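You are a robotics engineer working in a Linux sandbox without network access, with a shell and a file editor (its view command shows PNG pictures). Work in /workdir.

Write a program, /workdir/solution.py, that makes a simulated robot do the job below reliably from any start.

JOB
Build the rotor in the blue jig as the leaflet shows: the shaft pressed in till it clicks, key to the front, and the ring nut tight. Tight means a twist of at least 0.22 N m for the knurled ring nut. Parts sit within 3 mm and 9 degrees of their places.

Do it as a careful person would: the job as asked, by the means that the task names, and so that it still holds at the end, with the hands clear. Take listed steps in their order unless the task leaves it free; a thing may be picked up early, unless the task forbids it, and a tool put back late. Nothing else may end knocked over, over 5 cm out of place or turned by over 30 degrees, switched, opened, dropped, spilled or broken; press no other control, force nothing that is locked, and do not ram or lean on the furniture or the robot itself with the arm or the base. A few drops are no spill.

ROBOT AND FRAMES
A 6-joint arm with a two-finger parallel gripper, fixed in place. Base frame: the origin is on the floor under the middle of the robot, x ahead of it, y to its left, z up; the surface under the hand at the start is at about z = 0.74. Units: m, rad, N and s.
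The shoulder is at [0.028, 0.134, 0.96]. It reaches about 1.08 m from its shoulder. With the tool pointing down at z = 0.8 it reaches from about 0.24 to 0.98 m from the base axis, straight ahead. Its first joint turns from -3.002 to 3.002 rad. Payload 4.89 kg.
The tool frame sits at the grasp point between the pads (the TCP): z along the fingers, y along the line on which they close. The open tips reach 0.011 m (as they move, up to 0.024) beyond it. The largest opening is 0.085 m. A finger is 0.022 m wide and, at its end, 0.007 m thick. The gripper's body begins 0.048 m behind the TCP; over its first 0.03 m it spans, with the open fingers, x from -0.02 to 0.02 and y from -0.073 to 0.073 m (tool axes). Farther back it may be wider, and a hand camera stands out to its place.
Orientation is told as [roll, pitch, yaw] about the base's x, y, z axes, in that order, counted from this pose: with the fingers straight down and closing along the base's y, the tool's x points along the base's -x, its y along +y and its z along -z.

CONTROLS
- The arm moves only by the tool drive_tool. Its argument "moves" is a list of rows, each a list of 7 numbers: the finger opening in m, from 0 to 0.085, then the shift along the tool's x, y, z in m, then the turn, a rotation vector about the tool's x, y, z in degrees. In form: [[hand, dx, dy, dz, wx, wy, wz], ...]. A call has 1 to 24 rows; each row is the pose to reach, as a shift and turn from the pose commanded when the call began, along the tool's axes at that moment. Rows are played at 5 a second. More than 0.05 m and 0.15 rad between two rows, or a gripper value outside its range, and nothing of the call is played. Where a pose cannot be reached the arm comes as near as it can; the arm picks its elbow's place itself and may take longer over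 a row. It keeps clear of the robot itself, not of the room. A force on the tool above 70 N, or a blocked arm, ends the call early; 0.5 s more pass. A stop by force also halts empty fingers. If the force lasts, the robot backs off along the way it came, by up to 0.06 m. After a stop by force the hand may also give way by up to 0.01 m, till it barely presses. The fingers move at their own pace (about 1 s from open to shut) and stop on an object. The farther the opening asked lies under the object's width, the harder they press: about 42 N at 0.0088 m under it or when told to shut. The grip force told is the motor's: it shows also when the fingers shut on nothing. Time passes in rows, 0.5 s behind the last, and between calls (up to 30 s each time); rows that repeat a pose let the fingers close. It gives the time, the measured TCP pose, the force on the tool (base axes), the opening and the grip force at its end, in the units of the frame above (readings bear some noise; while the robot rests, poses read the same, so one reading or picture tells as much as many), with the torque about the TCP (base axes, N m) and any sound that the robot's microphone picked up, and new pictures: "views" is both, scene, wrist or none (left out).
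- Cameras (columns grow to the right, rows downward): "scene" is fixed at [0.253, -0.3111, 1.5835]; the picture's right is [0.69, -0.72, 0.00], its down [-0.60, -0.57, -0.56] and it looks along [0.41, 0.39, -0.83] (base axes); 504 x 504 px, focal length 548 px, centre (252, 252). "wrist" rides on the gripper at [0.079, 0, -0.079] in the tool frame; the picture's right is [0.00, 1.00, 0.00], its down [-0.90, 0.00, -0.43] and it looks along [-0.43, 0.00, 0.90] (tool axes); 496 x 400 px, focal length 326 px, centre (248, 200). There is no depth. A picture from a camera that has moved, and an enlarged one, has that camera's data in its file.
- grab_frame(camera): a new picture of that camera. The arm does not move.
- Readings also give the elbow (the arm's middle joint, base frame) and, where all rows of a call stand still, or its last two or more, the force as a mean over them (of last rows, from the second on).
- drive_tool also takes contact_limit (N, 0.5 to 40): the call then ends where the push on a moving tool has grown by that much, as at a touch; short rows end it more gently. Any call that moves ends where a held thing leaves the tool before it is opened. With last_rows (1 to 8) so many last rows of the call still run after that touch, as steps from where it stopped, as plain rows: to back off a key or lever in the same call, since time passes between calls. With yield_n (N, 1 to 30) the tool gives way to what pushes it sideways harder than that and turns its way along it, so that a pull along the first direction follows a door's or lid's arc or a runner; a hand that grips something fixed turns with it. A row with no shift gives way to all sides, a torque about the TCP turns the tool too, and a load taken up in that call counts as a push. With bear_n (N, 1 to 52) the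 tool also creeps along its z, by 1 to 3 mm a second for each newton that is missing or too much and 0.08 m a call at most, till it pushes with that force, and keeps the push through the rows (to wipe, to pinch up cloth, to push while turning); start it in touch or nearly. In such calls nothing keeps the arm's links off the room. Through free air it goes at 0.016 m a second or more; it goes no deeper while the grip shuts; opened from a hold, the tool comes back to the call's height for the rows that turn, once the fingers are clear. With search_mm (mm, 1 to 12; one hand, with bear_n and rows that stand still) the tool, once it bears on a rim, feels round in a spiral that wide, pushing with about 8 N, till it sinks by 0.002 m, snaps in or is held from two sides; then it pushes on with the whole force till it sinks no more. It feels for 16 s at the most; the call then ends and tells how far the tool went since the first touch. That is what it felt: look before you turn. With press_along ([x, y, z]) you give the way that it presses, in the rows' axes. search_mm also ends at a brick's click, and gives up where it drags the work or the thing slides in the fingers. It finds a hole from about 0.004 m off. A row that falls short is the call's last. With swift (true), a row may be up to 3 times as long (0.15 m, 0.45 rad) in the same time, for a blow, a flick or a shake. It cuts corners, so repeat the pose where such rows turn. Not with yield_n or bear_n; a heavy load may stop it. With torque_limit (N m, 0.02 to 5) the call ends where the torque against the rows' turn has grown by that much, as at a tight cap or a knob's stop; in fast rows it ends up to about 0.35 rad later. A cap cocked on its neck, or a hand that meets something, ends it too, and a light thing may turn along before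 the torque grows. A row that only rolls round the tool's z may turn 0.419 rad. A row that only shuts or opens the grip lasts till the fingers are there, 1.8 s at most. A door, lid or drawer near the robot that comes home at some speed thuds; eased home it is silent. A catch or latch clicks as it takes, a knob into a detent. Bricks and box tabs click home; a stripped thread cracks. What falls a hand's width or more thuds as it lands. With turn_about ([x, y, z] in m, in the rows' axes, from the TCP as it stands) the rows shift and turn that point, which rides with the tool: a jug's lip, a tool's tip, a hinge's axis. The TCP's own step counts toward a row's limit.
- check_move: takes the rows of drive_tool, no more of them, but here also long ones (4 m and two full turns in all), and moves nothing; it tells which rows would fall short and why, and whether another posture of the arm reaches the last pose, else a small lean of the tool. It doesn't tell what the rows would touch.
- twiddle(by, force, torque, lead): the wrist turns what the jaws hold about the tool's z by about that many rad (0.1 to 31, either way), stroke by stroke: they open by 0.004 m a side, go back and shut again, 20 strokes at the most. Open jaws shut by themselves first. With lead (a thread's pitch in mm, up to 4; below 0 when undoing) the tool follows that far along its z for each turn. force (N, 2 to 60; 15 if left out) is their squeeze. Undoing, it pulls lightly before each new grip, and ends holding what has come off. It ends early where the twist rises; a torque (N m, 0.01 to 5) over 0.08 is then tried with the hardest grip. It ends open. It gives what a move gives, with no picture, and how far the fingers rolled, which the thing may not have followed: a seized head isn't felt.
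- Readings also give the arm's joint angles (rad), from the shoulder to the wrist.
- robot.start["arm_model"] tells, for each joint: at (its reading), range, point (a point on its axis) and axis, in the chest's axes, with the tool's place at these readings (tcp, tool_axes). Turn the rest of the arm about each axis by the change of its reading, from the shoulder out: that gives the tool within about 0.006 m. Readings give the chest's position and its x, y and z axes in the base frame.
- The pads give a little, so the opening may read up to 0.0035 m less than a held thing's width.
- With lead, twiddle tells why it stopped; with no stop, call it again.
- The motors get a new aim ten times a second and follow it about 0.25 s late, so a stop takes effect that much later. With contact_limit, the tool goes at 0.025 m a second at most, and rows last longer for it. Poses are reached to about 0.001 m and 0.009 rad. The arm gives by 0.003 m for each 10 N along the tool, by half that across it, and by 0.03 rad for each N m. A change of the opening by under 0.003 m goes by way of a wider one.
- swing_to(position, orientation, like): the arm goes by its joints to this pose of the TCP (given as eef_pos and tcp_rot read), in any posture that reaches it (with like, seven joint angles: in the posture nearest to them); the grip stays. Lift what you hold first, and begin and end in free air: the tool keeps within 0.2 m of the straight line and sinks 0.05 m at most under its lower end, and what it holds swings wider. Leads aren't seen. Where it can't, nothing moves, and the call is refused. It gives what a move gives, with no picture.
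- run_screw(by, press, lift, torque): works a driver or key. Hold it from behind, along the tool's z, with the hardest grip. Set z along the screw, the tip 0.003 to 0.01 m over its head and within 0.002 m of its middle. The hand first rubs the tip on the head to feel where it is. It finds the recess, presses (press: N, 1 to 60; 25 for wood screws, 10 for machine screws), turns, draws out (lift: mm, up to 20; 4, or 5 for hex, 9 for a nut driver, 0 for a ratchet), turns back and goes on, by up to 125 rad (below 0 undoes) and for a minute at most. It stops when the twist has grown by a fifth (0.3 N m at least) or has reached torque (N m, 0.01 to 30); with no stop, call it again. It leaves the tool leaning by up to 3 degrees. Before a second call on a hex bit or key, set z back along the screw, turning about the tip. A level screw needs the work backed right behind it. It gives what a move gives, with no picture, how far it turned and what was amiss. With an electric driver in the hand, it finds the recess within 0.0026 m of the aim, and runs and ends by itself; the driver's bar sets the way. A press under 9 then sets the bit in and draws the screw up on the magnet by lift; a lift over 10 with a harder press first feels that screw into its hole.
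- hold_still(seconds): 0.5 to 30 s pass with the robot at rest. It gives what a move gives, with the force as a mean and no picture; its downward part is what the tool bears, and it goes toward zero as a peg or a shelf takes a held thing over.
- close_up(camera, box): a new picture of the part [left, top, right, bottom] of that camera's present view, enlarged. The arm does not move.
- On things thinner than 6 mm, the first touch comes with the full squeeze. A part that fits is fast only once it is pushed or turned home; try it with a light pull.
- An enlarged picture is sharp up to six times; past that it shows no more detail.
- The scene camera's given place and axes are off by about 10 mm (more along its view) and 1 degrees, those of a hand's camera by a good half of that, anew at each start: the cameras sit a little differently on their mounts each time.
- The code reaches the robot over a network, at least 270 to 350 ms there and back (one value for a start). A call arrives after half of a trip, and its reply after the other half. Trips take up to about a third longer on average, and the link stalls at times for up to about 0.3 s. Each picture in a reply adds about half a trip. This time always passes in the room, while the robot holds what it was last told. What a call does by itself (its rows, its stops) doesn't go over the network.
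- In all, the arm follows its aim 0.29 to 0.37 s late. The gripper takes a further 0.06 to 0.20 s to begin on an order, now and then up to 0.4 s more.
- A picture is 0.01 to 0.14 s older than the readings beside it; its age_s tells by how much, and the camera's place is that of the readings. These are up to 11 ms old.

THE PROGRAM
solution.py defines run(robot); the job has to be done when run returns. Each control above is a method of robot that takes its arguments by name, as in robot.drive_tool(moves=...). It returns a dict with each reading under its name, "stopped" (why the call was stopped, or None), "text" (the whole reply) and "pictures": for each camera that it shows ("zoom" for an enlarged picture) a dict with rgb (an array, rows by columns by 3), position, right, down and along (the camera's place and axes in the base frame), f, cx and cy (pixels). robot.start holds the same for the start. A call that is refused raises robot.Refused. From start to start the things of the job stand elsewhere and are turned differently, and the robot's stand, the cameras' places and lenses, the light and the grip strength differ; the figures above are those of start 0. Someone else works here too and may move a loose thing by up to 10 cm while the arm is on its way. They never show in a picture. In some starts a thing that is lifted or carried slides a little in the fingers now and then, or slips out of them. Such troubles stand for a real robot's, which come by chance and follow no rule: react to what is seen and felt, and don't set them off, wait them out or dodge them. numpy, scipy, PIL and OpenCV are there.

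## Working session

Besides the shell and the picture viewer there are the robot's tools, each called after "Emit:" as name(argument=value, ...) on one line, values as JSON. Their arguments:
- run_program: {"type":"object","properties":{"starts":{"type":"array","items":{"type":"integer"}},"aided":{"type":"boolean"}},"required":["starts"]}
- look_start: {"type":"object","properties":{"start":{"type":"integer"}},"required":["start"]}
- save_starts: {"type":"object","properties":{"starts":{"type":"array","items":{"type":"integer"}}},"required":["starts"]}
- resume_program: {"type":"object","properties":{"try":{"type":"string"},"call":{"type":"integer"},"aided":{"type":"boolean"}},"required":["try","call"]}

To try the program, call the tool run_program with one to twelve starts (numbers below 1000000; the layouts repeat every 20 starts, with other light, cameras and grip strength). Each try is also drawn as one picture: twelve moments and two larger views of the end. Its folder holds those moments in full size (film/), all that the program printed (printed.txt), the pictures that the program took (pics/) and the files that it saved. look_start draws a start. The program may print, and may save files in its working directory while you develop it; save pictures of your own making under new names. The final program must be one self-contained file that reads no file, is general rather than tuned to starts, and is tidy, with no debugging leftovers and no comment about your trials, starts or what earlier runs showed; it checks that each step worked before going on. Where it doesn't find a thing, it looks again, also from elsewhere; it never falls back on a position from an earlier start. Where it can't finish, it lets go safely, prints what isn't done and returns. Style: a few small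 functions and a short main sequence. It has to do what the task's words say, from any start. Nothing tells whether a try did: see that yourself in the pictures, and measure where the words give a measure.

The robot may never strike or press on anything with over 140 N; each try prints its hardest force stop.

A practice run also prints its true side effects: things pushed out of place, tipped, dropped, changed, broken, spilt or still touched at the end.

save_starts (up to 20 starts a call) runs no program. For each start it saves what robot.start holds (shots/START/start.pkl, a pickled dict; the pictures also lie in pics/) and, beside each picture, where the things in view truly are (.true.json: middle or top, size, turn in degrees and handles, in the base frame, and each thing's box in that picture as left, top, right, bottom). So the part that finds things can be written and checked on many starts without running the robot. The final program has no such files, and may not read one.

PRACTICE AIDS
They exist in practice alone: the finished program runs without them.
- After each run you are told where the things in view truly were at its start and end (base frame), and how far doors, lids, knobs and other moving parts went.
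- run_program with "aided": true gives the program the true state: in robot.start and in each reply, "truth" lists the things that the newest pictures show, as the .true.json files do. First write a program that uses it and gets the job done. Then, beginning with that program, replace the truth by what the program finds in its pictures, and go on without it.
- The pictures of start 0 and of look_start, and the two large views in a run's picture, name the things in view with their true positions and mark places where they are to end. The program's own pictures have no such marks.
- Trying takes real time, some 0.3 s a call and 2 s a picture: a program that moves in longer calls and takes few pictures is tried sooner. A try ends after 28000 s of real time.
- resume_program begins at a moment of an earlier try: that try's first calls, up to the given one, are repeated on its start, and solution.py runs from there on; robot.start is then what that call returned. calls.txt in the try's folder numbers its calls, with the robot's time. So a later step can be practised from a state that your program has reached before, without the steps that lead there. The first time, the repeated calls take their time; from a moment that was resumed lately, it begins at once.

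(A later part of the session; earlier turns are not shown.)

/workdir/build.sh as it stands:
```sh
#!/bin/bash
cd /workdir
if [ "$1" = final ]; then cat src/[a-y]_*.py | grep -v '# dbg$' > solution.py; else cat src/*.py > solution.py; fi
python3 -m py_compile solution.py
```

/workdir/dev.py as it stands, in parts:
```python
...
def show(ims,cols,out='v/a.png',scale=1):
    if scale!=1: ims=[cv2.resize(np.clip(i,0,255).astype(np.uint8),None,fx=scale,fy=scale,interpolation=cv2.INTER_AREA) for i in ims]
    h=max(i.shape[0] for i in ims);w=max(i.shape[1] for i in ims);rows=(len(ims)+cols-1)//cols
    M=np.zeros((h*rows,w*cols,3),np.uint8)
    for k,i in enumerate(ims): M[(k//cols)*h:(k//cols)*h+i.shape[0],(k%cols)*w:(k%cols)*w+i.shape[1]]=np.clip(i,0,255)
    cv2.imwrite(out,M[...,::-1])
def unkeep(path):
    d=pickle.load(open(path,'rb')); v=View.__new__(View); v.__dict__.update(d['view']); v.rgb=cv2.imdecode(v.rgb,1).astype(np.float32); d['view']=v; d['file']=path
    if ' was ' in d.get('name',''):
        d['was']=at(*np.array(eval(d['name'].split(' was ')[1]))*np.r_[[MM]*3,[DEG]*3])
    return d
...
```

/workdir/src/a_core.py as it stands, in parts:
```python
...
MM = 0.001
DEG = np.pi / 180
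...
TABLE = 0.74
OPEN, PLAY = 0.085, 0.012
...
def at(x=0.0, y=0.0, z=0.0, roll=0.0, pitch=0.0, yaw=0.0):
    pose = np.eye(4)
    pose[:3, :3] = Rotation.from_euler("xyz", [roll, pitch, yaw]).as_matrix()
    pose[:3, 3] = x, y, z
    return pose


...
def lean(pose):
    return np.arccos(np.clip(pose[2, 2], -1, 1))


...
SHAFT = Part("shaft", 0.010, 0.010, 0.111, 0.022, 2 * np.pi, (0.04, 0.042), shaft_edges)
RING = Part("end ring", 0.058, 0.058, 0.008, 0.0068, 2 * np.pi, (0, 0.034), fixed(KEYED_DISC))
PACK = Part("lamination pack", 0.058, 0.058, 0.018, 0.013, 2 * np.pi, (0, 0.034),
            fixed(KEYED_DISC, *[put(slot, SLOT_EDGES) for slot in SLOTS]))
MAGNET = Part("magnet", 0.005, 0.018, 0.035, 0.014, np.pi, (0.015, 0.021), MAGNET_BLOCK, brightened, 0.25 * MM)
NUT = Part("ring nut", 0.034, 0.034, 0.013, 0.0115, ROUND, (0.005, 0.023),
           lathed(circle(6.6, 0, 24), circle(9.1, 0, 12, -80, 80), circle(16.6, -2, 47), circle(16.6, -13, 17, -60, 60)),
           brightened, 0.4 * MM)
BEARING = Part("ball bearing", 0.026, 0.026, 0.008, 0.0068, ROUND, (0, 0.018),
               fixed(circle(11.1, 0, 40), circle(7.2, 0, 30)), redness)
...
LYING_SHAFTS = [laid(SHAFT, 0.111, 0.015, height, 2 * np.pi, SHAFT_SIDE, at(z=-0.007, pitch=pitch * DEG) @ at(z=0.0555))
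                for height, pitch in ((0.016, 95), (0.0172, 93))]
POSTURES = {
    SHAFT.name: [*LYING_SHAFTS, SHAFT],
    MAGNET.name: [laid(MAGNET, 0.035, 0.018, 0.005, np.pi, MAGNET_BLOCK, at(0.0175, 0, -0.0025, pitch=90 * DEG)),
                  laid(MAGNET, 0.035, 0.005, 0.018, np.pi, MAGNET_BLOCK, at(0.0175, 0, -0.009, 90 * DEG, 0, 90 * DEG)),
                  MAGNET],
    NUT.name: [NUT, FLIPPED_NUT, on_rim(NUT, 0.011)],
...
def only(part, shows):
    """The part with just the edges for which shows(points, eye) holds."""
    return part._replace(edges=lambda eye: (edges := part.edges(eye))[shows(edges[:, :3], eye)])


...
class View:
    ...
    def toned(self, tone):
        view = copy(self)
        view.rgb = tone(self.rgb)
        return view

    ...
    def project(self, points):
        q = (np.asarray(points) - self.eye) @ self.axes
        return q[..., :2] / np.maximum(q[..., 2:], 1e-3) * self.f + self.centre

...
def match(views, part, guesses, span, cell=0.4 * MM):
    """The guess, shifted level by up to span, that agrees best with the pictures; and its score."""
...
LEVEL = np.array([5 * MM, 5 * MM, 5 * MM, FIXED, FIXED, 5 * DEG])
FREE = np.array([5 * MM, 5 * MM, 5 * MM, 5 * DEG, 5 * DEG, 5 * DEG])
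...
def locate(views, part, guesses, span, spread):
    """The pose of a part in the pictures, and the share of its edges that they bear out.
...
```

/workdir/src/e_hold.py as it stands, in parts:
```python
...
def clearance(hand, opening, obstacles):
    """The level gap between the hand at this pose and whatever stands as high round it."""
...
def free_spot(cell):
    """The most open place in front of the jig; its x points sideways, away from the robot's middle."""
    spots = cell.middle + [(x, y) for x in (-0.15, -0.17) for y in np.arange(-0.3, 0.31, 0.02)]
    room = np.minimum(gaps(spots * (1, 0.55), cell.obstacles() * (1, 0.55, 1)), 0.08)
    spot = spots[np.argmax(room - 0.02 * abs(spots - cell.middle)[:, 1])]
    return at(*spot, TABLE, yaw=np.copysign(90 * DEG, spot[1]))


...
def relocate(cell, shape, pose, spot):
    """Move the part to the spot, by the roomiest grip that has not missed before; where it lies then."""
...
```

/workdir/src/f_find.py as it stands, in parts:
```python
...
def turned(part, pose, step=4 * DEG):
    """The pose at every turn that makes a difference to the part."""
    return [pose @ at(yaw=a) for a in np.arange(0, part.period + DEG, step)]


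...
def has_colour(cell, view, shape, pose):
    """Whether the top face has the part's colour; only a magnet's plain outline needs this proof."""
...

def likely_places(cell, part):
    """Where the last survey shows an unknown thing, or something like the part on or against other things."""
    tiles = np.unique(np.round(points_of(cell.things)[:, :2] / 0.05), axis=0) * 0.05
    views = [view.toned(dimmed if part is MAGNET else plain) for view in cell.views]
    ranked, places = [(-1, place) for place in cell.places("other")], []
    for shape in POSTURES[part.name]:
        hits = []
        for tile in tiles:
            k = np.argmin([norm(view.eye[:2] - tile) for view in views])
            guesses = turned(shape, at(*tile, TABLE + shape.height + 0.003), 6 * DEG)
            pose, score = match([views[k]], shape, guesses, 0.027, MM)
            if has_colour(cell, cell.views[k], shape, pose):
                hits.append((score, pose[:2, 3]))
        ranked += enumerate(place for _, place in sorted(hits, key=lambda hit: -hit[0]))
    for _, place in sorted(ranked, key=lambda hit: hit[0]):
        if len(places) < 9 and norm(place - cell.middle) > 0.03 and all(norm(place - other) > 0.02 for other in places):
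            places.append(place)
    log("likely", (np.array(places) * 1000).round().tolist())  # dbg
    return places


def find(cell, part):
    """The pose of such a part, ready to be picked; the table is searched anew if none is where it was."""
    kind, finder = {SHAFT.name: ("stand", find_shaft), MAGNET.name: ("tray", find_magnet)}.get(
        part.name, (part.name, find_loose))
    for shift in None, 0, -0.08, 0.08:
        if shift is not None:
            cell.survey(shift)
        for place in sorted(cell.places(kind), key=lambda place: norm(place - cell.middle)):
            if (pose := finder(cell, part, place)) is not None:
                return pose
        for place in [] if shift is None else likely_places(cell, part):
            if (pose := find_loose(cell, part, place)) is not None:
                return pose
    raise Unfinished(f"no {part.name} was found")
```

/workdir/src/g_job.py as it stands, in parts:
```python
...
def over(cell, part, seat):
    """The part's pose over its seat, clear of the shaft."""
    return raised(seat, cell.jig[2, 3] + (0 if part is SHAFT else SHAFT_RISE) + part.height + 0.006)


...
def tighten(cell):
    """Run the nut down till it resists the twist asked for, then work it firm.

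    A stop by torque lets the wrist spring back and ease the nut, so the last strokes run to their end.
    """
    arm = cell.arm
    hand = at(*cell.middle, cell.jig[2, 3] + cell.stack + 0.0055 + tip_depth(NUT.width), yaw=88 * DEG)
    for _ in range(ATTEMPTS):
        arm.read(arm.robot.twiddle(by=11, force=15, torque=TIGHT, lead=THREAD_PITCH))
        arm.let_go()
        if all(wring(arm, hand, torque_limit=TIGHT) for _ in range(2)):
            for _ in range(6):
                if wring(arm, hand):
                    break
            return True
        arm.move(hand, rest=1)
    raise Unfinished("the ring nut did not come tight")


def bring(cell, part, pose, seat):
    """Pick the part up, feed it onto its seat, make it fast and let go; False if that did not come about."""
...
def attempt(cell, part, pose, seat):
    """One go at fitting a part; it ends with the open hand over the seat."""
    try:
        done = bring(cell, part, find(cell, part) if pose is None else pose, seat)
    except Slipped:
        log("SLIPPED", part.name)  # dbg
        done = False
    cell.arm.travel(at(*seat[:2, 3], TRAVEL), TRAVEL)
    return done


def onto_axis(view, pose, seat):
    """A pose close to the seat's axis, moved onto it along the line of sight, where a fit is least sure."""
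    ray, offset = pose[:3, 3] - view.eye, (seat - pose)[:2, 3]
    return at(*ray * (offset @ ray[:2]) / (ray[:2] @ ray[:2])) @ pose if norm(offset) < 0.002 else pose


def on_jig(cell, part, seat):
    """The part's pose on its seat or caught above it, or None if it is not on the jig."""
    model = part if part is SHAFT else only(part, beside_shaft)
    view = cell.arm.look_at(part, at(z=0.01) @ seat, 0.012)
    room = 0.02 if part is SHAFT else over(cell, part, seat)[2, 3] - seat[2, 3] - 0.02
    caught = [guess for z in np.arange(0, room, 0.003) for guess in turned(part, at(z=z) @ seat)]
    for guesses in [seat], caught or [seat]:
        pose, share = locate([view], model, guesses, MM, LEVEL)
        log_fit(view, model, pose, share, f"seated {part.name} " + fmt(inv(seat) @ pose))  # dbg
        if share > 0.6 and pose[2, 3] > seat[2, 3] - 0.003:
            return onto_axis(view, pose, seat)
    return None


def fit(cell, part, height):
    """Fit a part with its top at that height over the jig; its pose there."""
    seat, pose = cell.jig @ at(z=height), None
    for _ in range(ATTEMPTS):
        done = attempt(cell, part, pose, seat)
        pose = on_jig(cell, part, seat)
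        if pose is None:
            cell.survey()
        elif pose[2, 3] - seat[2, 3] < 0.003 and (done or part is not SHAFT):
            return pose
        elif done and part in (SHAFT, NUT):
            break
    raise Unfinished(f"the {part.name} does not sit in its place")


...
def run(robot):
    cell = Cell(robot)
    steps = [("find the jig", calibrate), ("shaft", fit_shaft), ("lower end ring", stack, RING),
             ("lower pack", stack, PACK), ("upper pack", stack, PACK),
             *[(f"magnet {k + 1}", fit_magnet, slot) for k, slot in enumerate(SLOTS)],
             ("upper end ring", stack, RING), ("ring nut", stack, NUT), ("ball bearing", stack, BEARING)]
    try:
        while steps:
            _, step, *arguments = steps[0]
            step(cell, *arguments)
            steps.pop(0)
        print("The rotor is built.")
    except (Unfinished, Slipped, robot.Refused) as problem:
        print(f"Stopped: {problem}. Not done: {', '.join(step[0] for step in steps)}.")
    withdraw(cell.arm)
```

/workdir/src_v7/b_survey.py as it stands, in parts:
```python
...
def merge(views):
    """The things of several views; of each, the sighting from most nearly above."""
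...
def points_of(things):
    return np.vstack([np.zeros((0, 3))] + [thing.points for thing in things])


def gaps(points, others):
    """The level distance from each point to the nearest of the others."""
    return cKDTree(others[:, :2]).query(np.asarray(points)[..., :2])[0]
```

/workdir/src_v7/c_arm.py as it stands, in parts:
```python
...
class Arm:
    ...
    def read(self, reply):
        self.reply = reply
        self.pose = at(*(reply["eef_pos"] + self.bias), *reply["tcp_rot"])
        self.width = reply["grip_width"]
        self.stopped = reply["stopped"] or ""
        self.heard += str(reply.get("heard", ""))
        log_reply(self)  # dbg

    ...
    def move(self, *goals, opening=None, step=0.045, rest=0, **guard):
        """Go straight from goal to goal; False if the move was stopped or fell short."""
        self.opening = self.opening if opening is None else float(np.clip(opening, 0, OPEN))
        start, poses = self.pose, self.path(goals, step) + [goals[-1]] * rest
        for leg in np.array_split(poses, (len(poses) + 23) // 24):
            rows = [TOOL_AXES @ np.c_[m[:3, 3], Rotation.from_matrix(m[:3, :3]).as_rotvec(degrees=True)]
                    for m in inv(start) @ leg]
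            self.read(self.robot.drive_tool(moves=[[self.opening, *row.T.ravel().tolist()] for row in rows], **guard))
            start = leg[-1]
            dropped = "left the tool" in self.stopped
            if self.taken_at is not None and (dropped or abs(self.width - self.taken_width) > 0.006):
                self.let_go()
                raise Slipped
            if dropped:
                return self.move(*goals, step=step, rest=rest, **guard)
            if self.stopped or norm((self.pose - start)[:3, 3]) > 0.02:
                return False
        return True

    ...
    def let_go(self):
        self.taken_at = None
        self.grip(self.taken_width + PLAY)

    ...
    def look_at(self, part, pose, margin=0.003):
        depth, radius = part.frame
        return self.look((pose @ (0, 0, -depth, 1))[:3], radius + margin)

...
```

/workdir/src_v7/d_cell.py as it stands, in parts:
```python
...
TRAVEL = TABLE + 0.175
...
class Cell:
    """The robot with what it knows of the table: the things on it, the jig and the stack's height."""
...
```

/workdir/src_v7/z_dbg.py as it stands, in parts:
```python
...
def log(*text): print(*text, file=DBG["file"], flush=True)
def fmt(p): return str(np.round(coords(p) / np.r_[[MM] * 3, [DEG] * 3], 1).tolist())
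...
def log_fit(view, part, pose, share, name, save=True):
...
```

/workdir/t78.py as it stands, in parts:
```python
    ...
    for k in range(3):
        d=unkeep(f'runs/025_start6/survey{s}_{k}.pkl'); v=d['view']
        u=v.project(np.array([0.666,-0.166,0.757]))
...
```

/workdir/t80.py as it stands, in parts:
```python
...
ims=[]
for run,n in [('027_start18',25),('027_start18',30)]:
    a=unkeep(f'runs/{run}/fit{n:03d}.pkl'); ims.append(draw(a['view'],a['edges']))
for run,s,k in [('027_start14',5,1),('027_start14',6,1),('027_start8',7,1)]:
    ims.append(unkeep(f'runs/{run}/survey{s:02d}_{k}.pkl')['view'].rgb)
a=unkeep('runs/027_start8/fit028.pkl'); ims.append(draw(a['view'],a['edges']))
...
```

View /workdir/v/a.png

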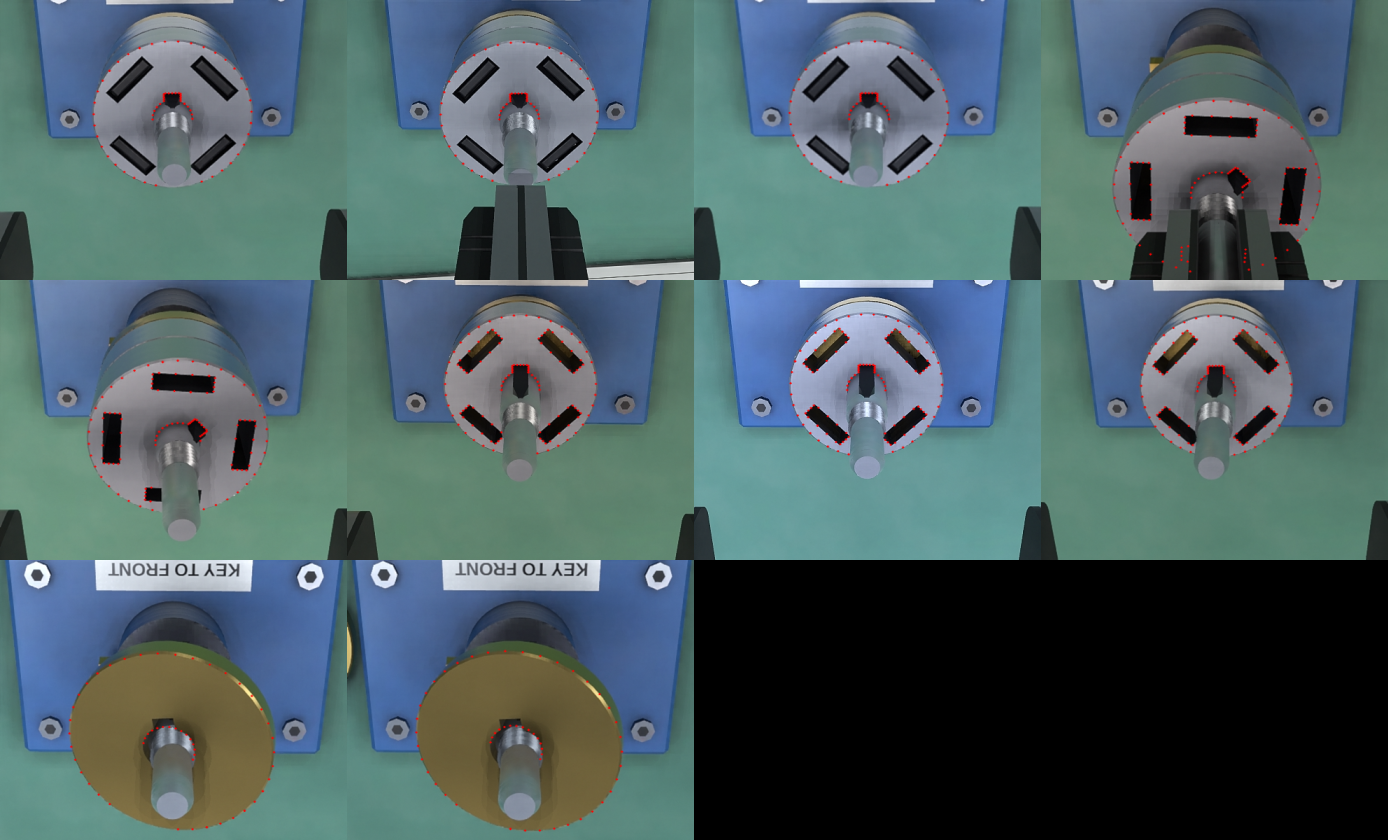

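```bash
cd /workdir && python3 - <<'E'
def sub(path, a, b):
    s=open(path).read(); assert s.count(a)==1,(path,a,s.count(a)); open(path,'w').write(s.replace(a,b))
g='src/g_job.py'
s=open(g).read()
a=s.index("def on_jig"); b=s.index("def fit(cell")
s=s[:a]+'''def caught(view, model, seat, room):
    """The best fit of a part that hangs up to room above its seat, turned or tilted; and its share."""
    tilts = np.arange(-18, 19, 6) * DEG
    poses = turned(model, seat) + [seat @ at(roll=roll, pitch=pitch) for roll, pitch in product(tilts, tilts)]
    pose, _ = match([view], model, [at(z=z) @ pose for z in np.arange(0, max(room, MM), 0.003) for pose in poses], 0.003)
    pose, _ = locate([view], model, turned(model, pose), MM, FREE)
    return locate([view], model, turned(model, pose), MM, FREE)


def on_jig(cell, part, seat):
    """The part's pose on its seat or caught above it, or None if it is not on the jig."""
    model = part if part is SHAFT else only(part, beside_shaft)
    view = cell.arm.look_at(part, at(z=0.01) @ seat, 0.012)
    pose, share = locate([view], model, [seat], MM, LEVEL)
    log_fit(view, model, pose, share, f"seated {part.name} " + fmt(inv(seat) @ pose))  # dbg
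    if share < 0.6:
        room = 0.02 if part is SHAFT else over(cell, part, seat)[2, 3] - seat[2, 3] - 0.02
        pose, share = caught(view, model, seat, room)
        log_fit(view, model, pose, share, f"seated {part.name} " + fmt(inv(seat) @ pose))  # dbg
    return onto_axis(view, pose, seat) if share >= 0.6 and pose[2, 3] > seat[2, 3] - 0.003 else None


'''+s[b:]
open(g,'w').write(s)
sub(g,'''    """One go at fitting a part; it ends with the open hand over the seat."""
    try:
        done = bring(cell, part, find(cell, part) if pose is None else pose, seat)
    except Slipped:
        log("SLIPPED", part.name)  # dbg
        done = False
''','''    """One go at fitting a part, or at laying a cocked one back on the table; it ends with the hand over the seat."""
    done = False
    with suppress(Slipped):
        if pose is not None and lean(pose) > 5 * DEG:
            relocate(cell, part, pose, free_spot(cell))
        else:
            done = bring(cell, part, find(cell, part) if pose is None else pose, seat)
''')
sub('src/c_arm.py','''                self.let_go()
                raise Slipped''','''                self.let_go()
                log("SLIPPED")  # dbg
                raise Slipped''')
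sub(g,"elif pose[2, 3] - seat[2, 3] < 0.003 and (done or part is not SHAFT):","elif pose[2, 3] - seat[2, 3] < 0.003 and lean(pose) < 5 * DEG and (done or part is not SHAFT):")
f='src/f_find.py'
sub(f,'''    tiles = np.unique(np.round(points_of(cell.things)[:, :2] / 0.05), axis=0) * 0.05
''','''    fringe = cell.walls[(cell.walls[:, 2] < TABLE + 0.045) & (norm(cell.walls[:, :2] - cell.middle, axis=1) < 0.35)]
    tiles = np.unique(np.round(np.vstack([points_of(cell.things), fringe])[:, :2] / 0.05), axis=0) * 0.05
''')
sub(f,'''        if len(places) < 9 and norm(place - cell.middle) > 0.03 and all(norm(place - other) > 0.02 for other in places):
            places.append(place)
''','''        roomy = norm(place - cell.middle) > 0.03 and clearance(at(*place, TRAVEL, yaw=90 * DEG), OPEN, cell.walls) > 0.01
        if roomy and len(places) < 9 and all(norm(place - other) > 0.02 for other in places):
            places.append(place)
''')
E
cat > t84.py <<'E'
from dev import *
from multiprocessing import Pool
import re
class C: 
    def places(self,kind): return Cell.places(self,kind)
def one(job):
    run,s,part=job
    c=C(); c.views=[unkeep(f'runs/{run}/survey{s:02d}_{k}.pkl')['view'] for k in range(3)]
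    c.things,c.walls=merge(c.views)
    c.middle=np.array(eval(re.search(r'^mount .* jig (\[.*?\])',open(f'runs/{run}/log.txt').read(),re.M)[1])[:2])/1000
    t=time.time(); pl=likely_places(c,{p.name:p for p in (SHAFT,RING,PACK,MAGNET,NUT,BEARING)}[part])
    im=c.views[1].rgb.clip(0,255).astype(np.uint8).copy()
    for i,p in enumerate(pl): cv2.putText(im,str(i),tuple((c.views[1].project(np.r_[p,TABLE+0.008])+(-5,5)).astype(int).tolist()),0,0.5,(255,0,0),2)
    return run,s,part,(np.array(pl)*1000).round().astype(int).tolist(),round(time.time()-t),im
jobs=[('027_start14',5,'shaft'),('027_start14',6,'shaft'),('027_start14',7,'shaft'),('027_start14',5,'end ring'),('027_start14',5,'magnet'),('027_start14',5,'ring nut'),('027_start14',5,'ball bearing'),('027_start18',5,'shaft'),('025_start6',14,'magnet')]
with Pool(8) as p: res=p.map(one,jobs)
for r in res: print(*r[:-1])
show([r[-1] for r in res],3)
E
python3 t84.py
```

```text
027_start14 5 shaft [[879, -45], [771, -313], [951, -217], [697, -9], [726, 308], [771, 176], [907, -232], [1000, -188], [674, -402]] 76
027_start14 6 shaft [[878, -45], [942, -34], [967, -31], [975, -225], [774, -214], [774, -301], [941, -223], [909, -210], [736, 298]] 78
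027_start14 7 shaft [[879, -45], [923, 123], [771, -313], [696, -10], [925, -209], [907, -223], [727, 161], [970, -194], [676, -402]] 77
027_start14 5 end ring [[736, 315], [699, -9], [651, -145], [881, -42], [739, 166], [772, -164], [561, 26], [928, -201], [1026, -205]] 54
027_start14 5 magnet [[893, -45], [793, -291], [951, -8], [791, -246], [925, -205], [1003, -260], [791, -156], [666, -250], [756, 317]] 62
027_start14 5 ring nut [[667, -246], [789, -129], [683, -410], [790, -302], [740, 166], [698, 4], [810, 162], [698, -24], [873, -46]] 41
027_start14 5 ball bearing [[682, -408], [791, -158], [794, -246], [794, -292], [563, 25], [793, -203], [738, 291], [696, -31], [751, 147]] 32
027_start18 5 shaft [[521, 25], [686, -264], [673, -85], [548, 410], [853, -160], [596, 39], [873, -181], [502, 45], [854, -118]] 75
025_start6 14 magnet [[667, -160], [766, -247], [925, 42], [787, -31], [743, 62], [802, -239], [823, -34], [690, -366], [507, -158]] 44
```

View /workdir/v/a.png

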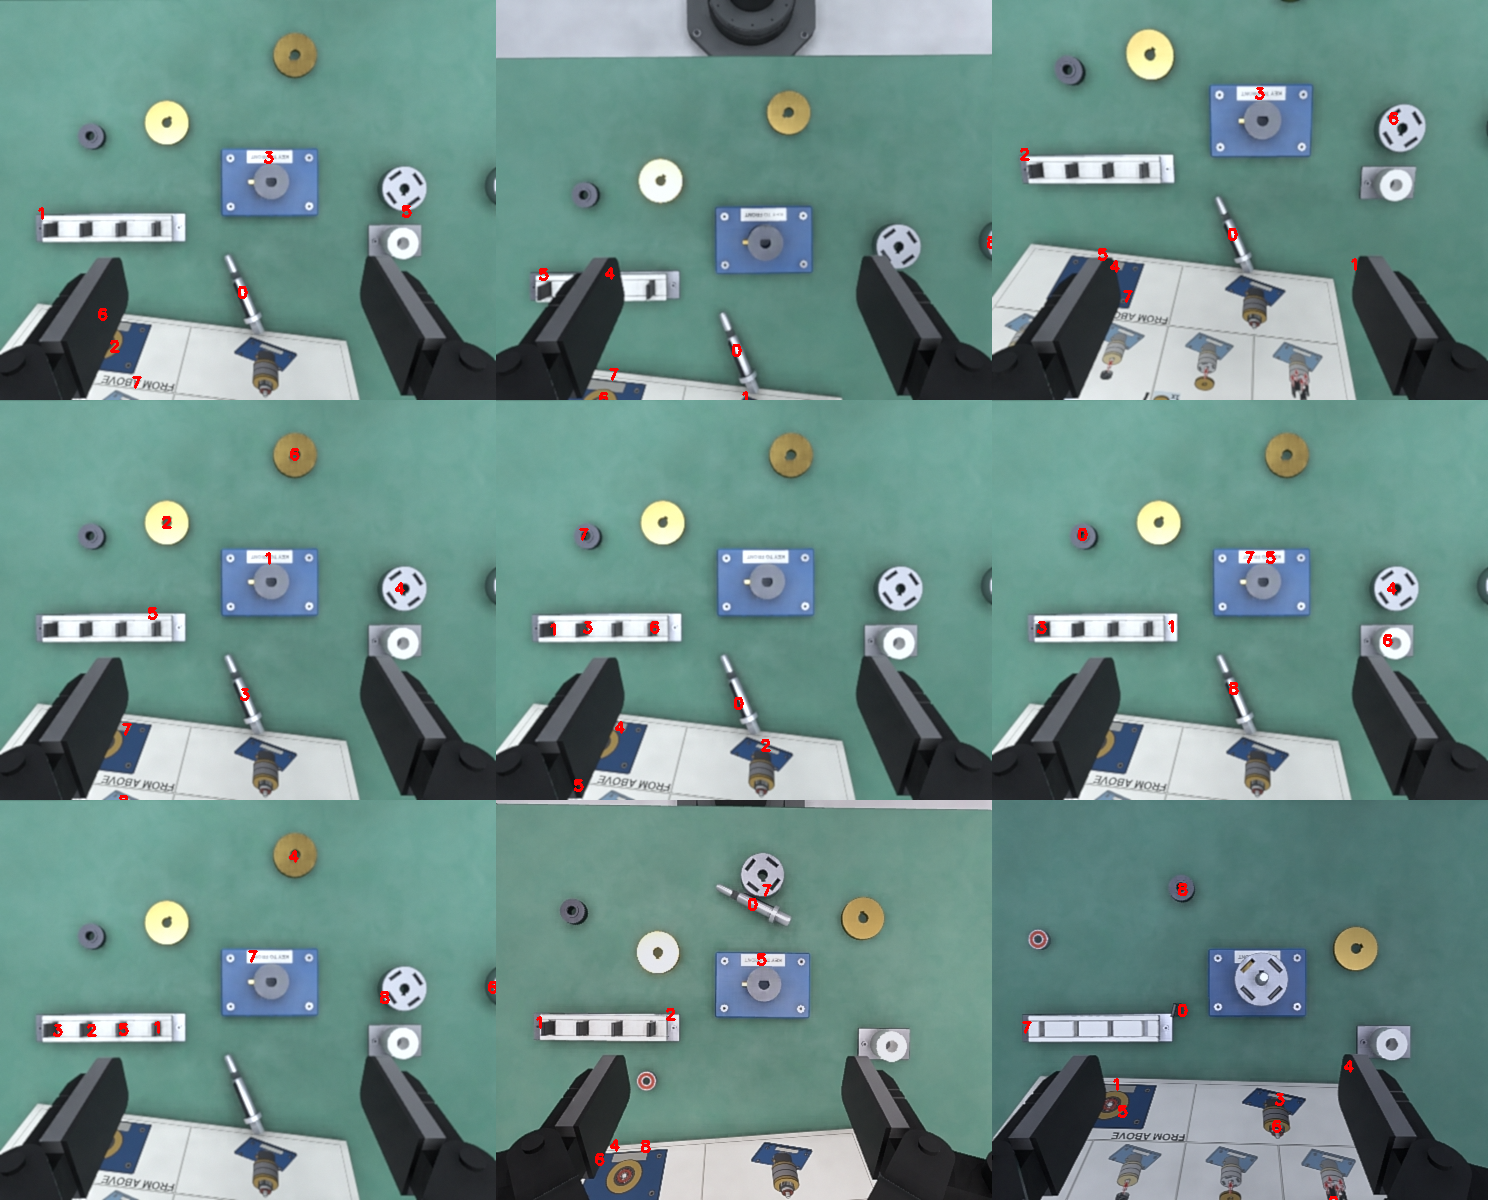

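```bash
cd /workdir && cat > t85.py <<'E'
from dev import *
from multiprocessing import Pool
import re
def one(job):
    run,s=job
    V=[unkeep(f'runs/{run}/survey{s:02d}_{k}.pkl')['view'] for k in range(3)]
    things,walls=merge(V); P=points_of(things)
    middle=np.array(eval(re.search(r'^mount .* jig (\[.*?\])',open(f'runs/{run}/log.txt').read(),re.M)[1])[:2])/1000
    fringe=walls[(walls[:,2]<TABLE+0.045)&(norm(walls[:,:2]-middle,axis=1)<0.35)]
    tiles=np.unique(np.round(np.vstack([P,fringe])[:,:2]/0.05),axis=0)*0.05
    out=[]
    for shape in (LYING_SHAFTS[0],RING,PACK,NUT,BEARING):
        a,b=[0],[0]
        for tile in tiles:
            k=np.argmin([norm(v.eye[:2]-tile) for v in V])
            pose,score=match([V[k]],shape,turned(shape,at(*tile,TABLE+shape.height+0.003),6*DEG),0.027,MM)
            (a if gaps(pose[:2,3],P)<0.03 else b).append(score)
        out.append(f"{shape.name[-5:]} {max(a):.2f}/{max(b):.2f}")
    return run,s,out
jobs=[('027_start14',5),('027_start14',6),('027_start18',5),('027_start9',5),('027_start17',5),('027_start19',5),('025_start6',14),('027_start10',5),('027_start12',5),('027_start15',5),('025_start7',5),('027_start8',5)]
with Pool(6) as p:
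    for r in p.map(one,jobs): print(*r)
E
nproc; python3 t85.py
```

```text
2
027_start14 5 ['shaft 0.53/0.71', ' ring 0.80/0.45', ' pack 0.78/0.38', 'g nut 0.67/0.43', 'aring 0.79/0.44']
027_start14 6 ['shaft 0.52/0.70', ' ring 0.80/0.46', ' pack 0.77/0.37', 'g nut 0.65/0.40', 'aring 0.78/0.37']
027_start18 5 ['shaft 0.66/0.54', ' ring 0.84/0.46', ' pack 0.82/0.42', 'g nut 0.56/0.45', 'aring 0.84/0.44']
027_start9 5 ['shaft 0.71/0.58', ' ring 0.83/0.49', ' pack 0.82/0.39', 'g nut 0.67/0.48', 'aring 0.86/0.43']
027_start17 5 ['shaft 0.70/0.57', ' ring 0.84/0.53', ' pack 0.82/0.43', 'g nut 0.61/0.50', 'aring 0.80/0.61']
027_start19 5 ['shaft 0.72/0.57', ' ring 0.83/0.51', ' pack 0.81/0.41', 'g nut 0.66/0.48', 'aring 0.81/0.56']
025_start6 14 ['shaft 0.51/0.60', ' ring 0.83/0.49', ' pack 0.52/0.39', 'g nut 0.62/0.46', 'aring 0.81/0.38']
027_start10 5 ['shaft 0.70/0.58', ' ring 0.85/0.45', ' pack 0.82/0.39', 'g nut 0.61/0.39', 'aring 0.82/0.43']
027_start12 5 ['shaft 0.73/0.56', ' ring 0.82/0.53', ' pack 0.80/0.42', 'g nut 0.59/0.49', 'aring 0.82/0.57']
027_start15 5 ['shaft 0.73/0.58', ' ring 0.83/0.51', ' pack 0.82/0.41', 'g nut 0.57/0.48', 'aring 0.83/0.58']
025_start7 5 ['shaft 0.69/0.60', ' ring 0.87/0.47', ' pack 0.84/0.39', 'g nut 0.69/0.47', 'aring 0.85/0.62']
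027_start8 5 ['shaft 0.55/0.60', ' ring 0.84/0.50', ' pack 0.81/0.40', 'g nut 0.61/0.48', 'aring 0.84/0.58']
```

```bash
cd /workdir && sed -e 's/for shape in (LYING_SHAFTS\[0\],RING,PACK,NUT,BEARING):/for shape in [SHAFT]+POSTURES[MAGNET.name]+[POSTURES[p.name][-1] for p in (RING,PACK,NUT,BEARING)]+[FLIPPED_NUT]:/' -e 's/match(\[V\[k\]\]/match([V[k].toned(dimmed if shape.name=="magnet" else plain)]/' -e 's/Pool(6)/Pool(2)/' -e "s/^jobs=.*/jobs=[('027_start14',5),('027_start17',5),('025_start6',14),('025_start7',5),('027_start8',5),('027_start15',5)]/" t85.py > t86.py && time python3 t86.py
```

```text
027_start14 5 ['shaft 0.60/0.55', 'agnet 0.51/0.61', 'agnet 0.62/0.68', 'agnet 0.62/0.55', ' ring 0.75/0.69', ' pack 0.72/0.69', 'g nut 0.75/0.65', 'aring 0.73/0.65', 'g nut 0.73/0.43']
027_start17 5 ['shaft 0.62/0.57', 'agnet 0.57/0.61', 'agnet 0.64/0.67', 'agnet 0.64/0.51', ' ring 0.81/0.70', ' pack 0.77/0.67', 'g nut 0.81/0.68', 'aring 0.80/0.74', 'g nut 0.65/0.51']
025_start6 14 ['shaft 0.64/0.64', 'agnet 0.56/0.66', 'agnet 0.67/0.72', 'agnet 0.59/0.62', ' ring 0.72/0.73', ' pack 0.70/0.64', 'g nut 0.81/0.69', 'aring 0.78/0.68', 'g nut 0.66/0.48']
025_start7 5 ['shaft 0.70/0.68', 'agnet 0.63/0.65', 'agnet 0.72/0.72', 'agnet 0.76/0.68', ' ring 0.77/0.72', ' pack 0.81/0.67', 'g nut 0.81/0.70', 'aring 0.79/0.76', 'g nut 0.74/0.47']
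027_start8 5 ['shaft 0.70/0.61', 'agnet 0.59/0.62', 'agnet 0.66/0.73', 'agnet 0.61/0.51', ' ring 0.81/0.73', ' pack 0.75/0.66', 'g nut 0.79/0.68', 'aring 0.77/0.74', 'g nut 0.66/0.48']
027_start15 5 ['shaft 0.61/0.63', 'agnet 0.58/0.58', 'agnet 0.66/0.64', 'agnet 0.64/0.50', ' ring 0.81/0.72', ' pack 0.73/0.65', 'g nut 0.78/0.68', 'aring 0.75/0.72', 'g nut 0.63/0.48']
real	2m16.963s
user	4m16.187s
sys	0m0.888s
```

```bash
cd /workdir && python3 - <<'E'
f='src/f_find.py'
s=open(f).read()
a=s.index("def likely_places"); b=s.index("def find(cell")
s=s[:a]+'''def likenesses(cell, shape, points):
    """The shape's best matches in the last survey round these points: score and place."""
    for tile in np.unique(np.round(points[:, :2] / 0.05), axis=0) * 0.05:
        view = min(cell.views, key=lambda view: norm(view.eye[:2] - tile))
        guesses = turned(shape, at(*tile, TABLE + shape.height + 0.003), 6 * DEG)
        pose, score = match([view.toned(dimmed if shape.name == MAGNET.name else plain)], shape, guesses, 0.027, MM)
        if has_colour(cell, view, shape, pose):
            yield score, pose[:2, 3]


def likely_places(cell, part):
    """Where the last survey shows an unknown thing, or something like the part on or against other things.

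    At the leaflet's foot only a clear match of a telling shape counts.
    """
    fringe = cell.walls[(cell.walls[:, 2] < TABLE + 0.045) & (norm(cell.walls[:, :2] - cell.middle, axis=1) < 0.35)]
    ranked, places = [(-1, place) for place in cell.places("other")], [cell.middle]
    for shape in POSTURES[part.name]:
        hits = list(likenesses(cell, shape, points_of(cell.things)))
        if shape in (*LYING_SHAFTS, RING, PACK, NUT, BEARING):
            hits += [hit for hit in likenesses(cell, shape, fringe) if hit[0] > 0.65]
        ranked += enumerate(place for _, place in sorted(hits, key=lambda hit: -hit[0]))
    for _, place in sorted(ranked, key=lambda hit: hit[0]):
        if norm(place - cell.middle) > 0.03 and all(norm(place - other) > 0.02 for other in places):
            places.append(place)
    log("likely", (np.array(places[1:10]) * 1000).round().tolist())  # dbg
    return places[1:10]


'''+s[b:]
s=s.replace('''cell.places("other")], [cell.middle]''','''cell.places("other")], []''').replace("places[1:10]","places[:9]")
open(f,'w').write(s)
E
sed -i 's/Pool(8)/Pool(2)/' t84.py; time python3 t84.py
```

```text
027_start14 5 shaft [[879, -45], [771, -313], [697, -10], [726, 308], [773, -196], [771, 176], [778, -173], [674, -402], [773, -133]] 20
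027_start14 6 shaft [[878, -45], [736, 298], [685, -402], [696, -9], [726, 162], [695, -34], [695, 23], [665, -252], [765, 0]] 17
027_start14 7 shaft [[879, -45], [771, -313], [727, 161], [696, -10], [676, -402], [778, -173], [779, -195], [772, -133], [814, -174]] 17
027_start14 5 end ring [[736, 315], [699, -9], [651, -145], [772, -164], [739, 166], [774, 2], [561, 26], [774, -23], [774, 23]] 10
027_start14 5 magnet [[666, -250], [791, -291], [580, 21], [790, -245], [682, -133], [791, -156], [756, 317], [575, -3], [575, 50]] 10
027_start14 5 ring nut [[667, -246], [789, -129], [683, -410], [790, -302], [740, 166], [698, 4], [810, 162], [698, -24], [787, -157]] 6
027_start14 5 ball bearing [[682, -408], [791, -158], [794, -246], [563, 25], [794, -292], [793, -203], [696, -31], [738, 291], [762, 45]] 5
027_start18 5 shaft [[521, 25], [686, -264], [673, -85], [548, 410], [596, 39], [502, 45], [678, -127], [756, -111], [713, -167]] 17
025_start6 14 magnet [[667, -160], [690, -366], [722, 129], [507, -158], [576, 39]] 9
real	1m1.488s
user	1m53.512s
sys	0m1.304s
```

```bash
cd /workdir && ./build.sh && cat harness/inject3.py >> solution.py && python3 -m py_compile solution.py
```

```text
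(no output)
```

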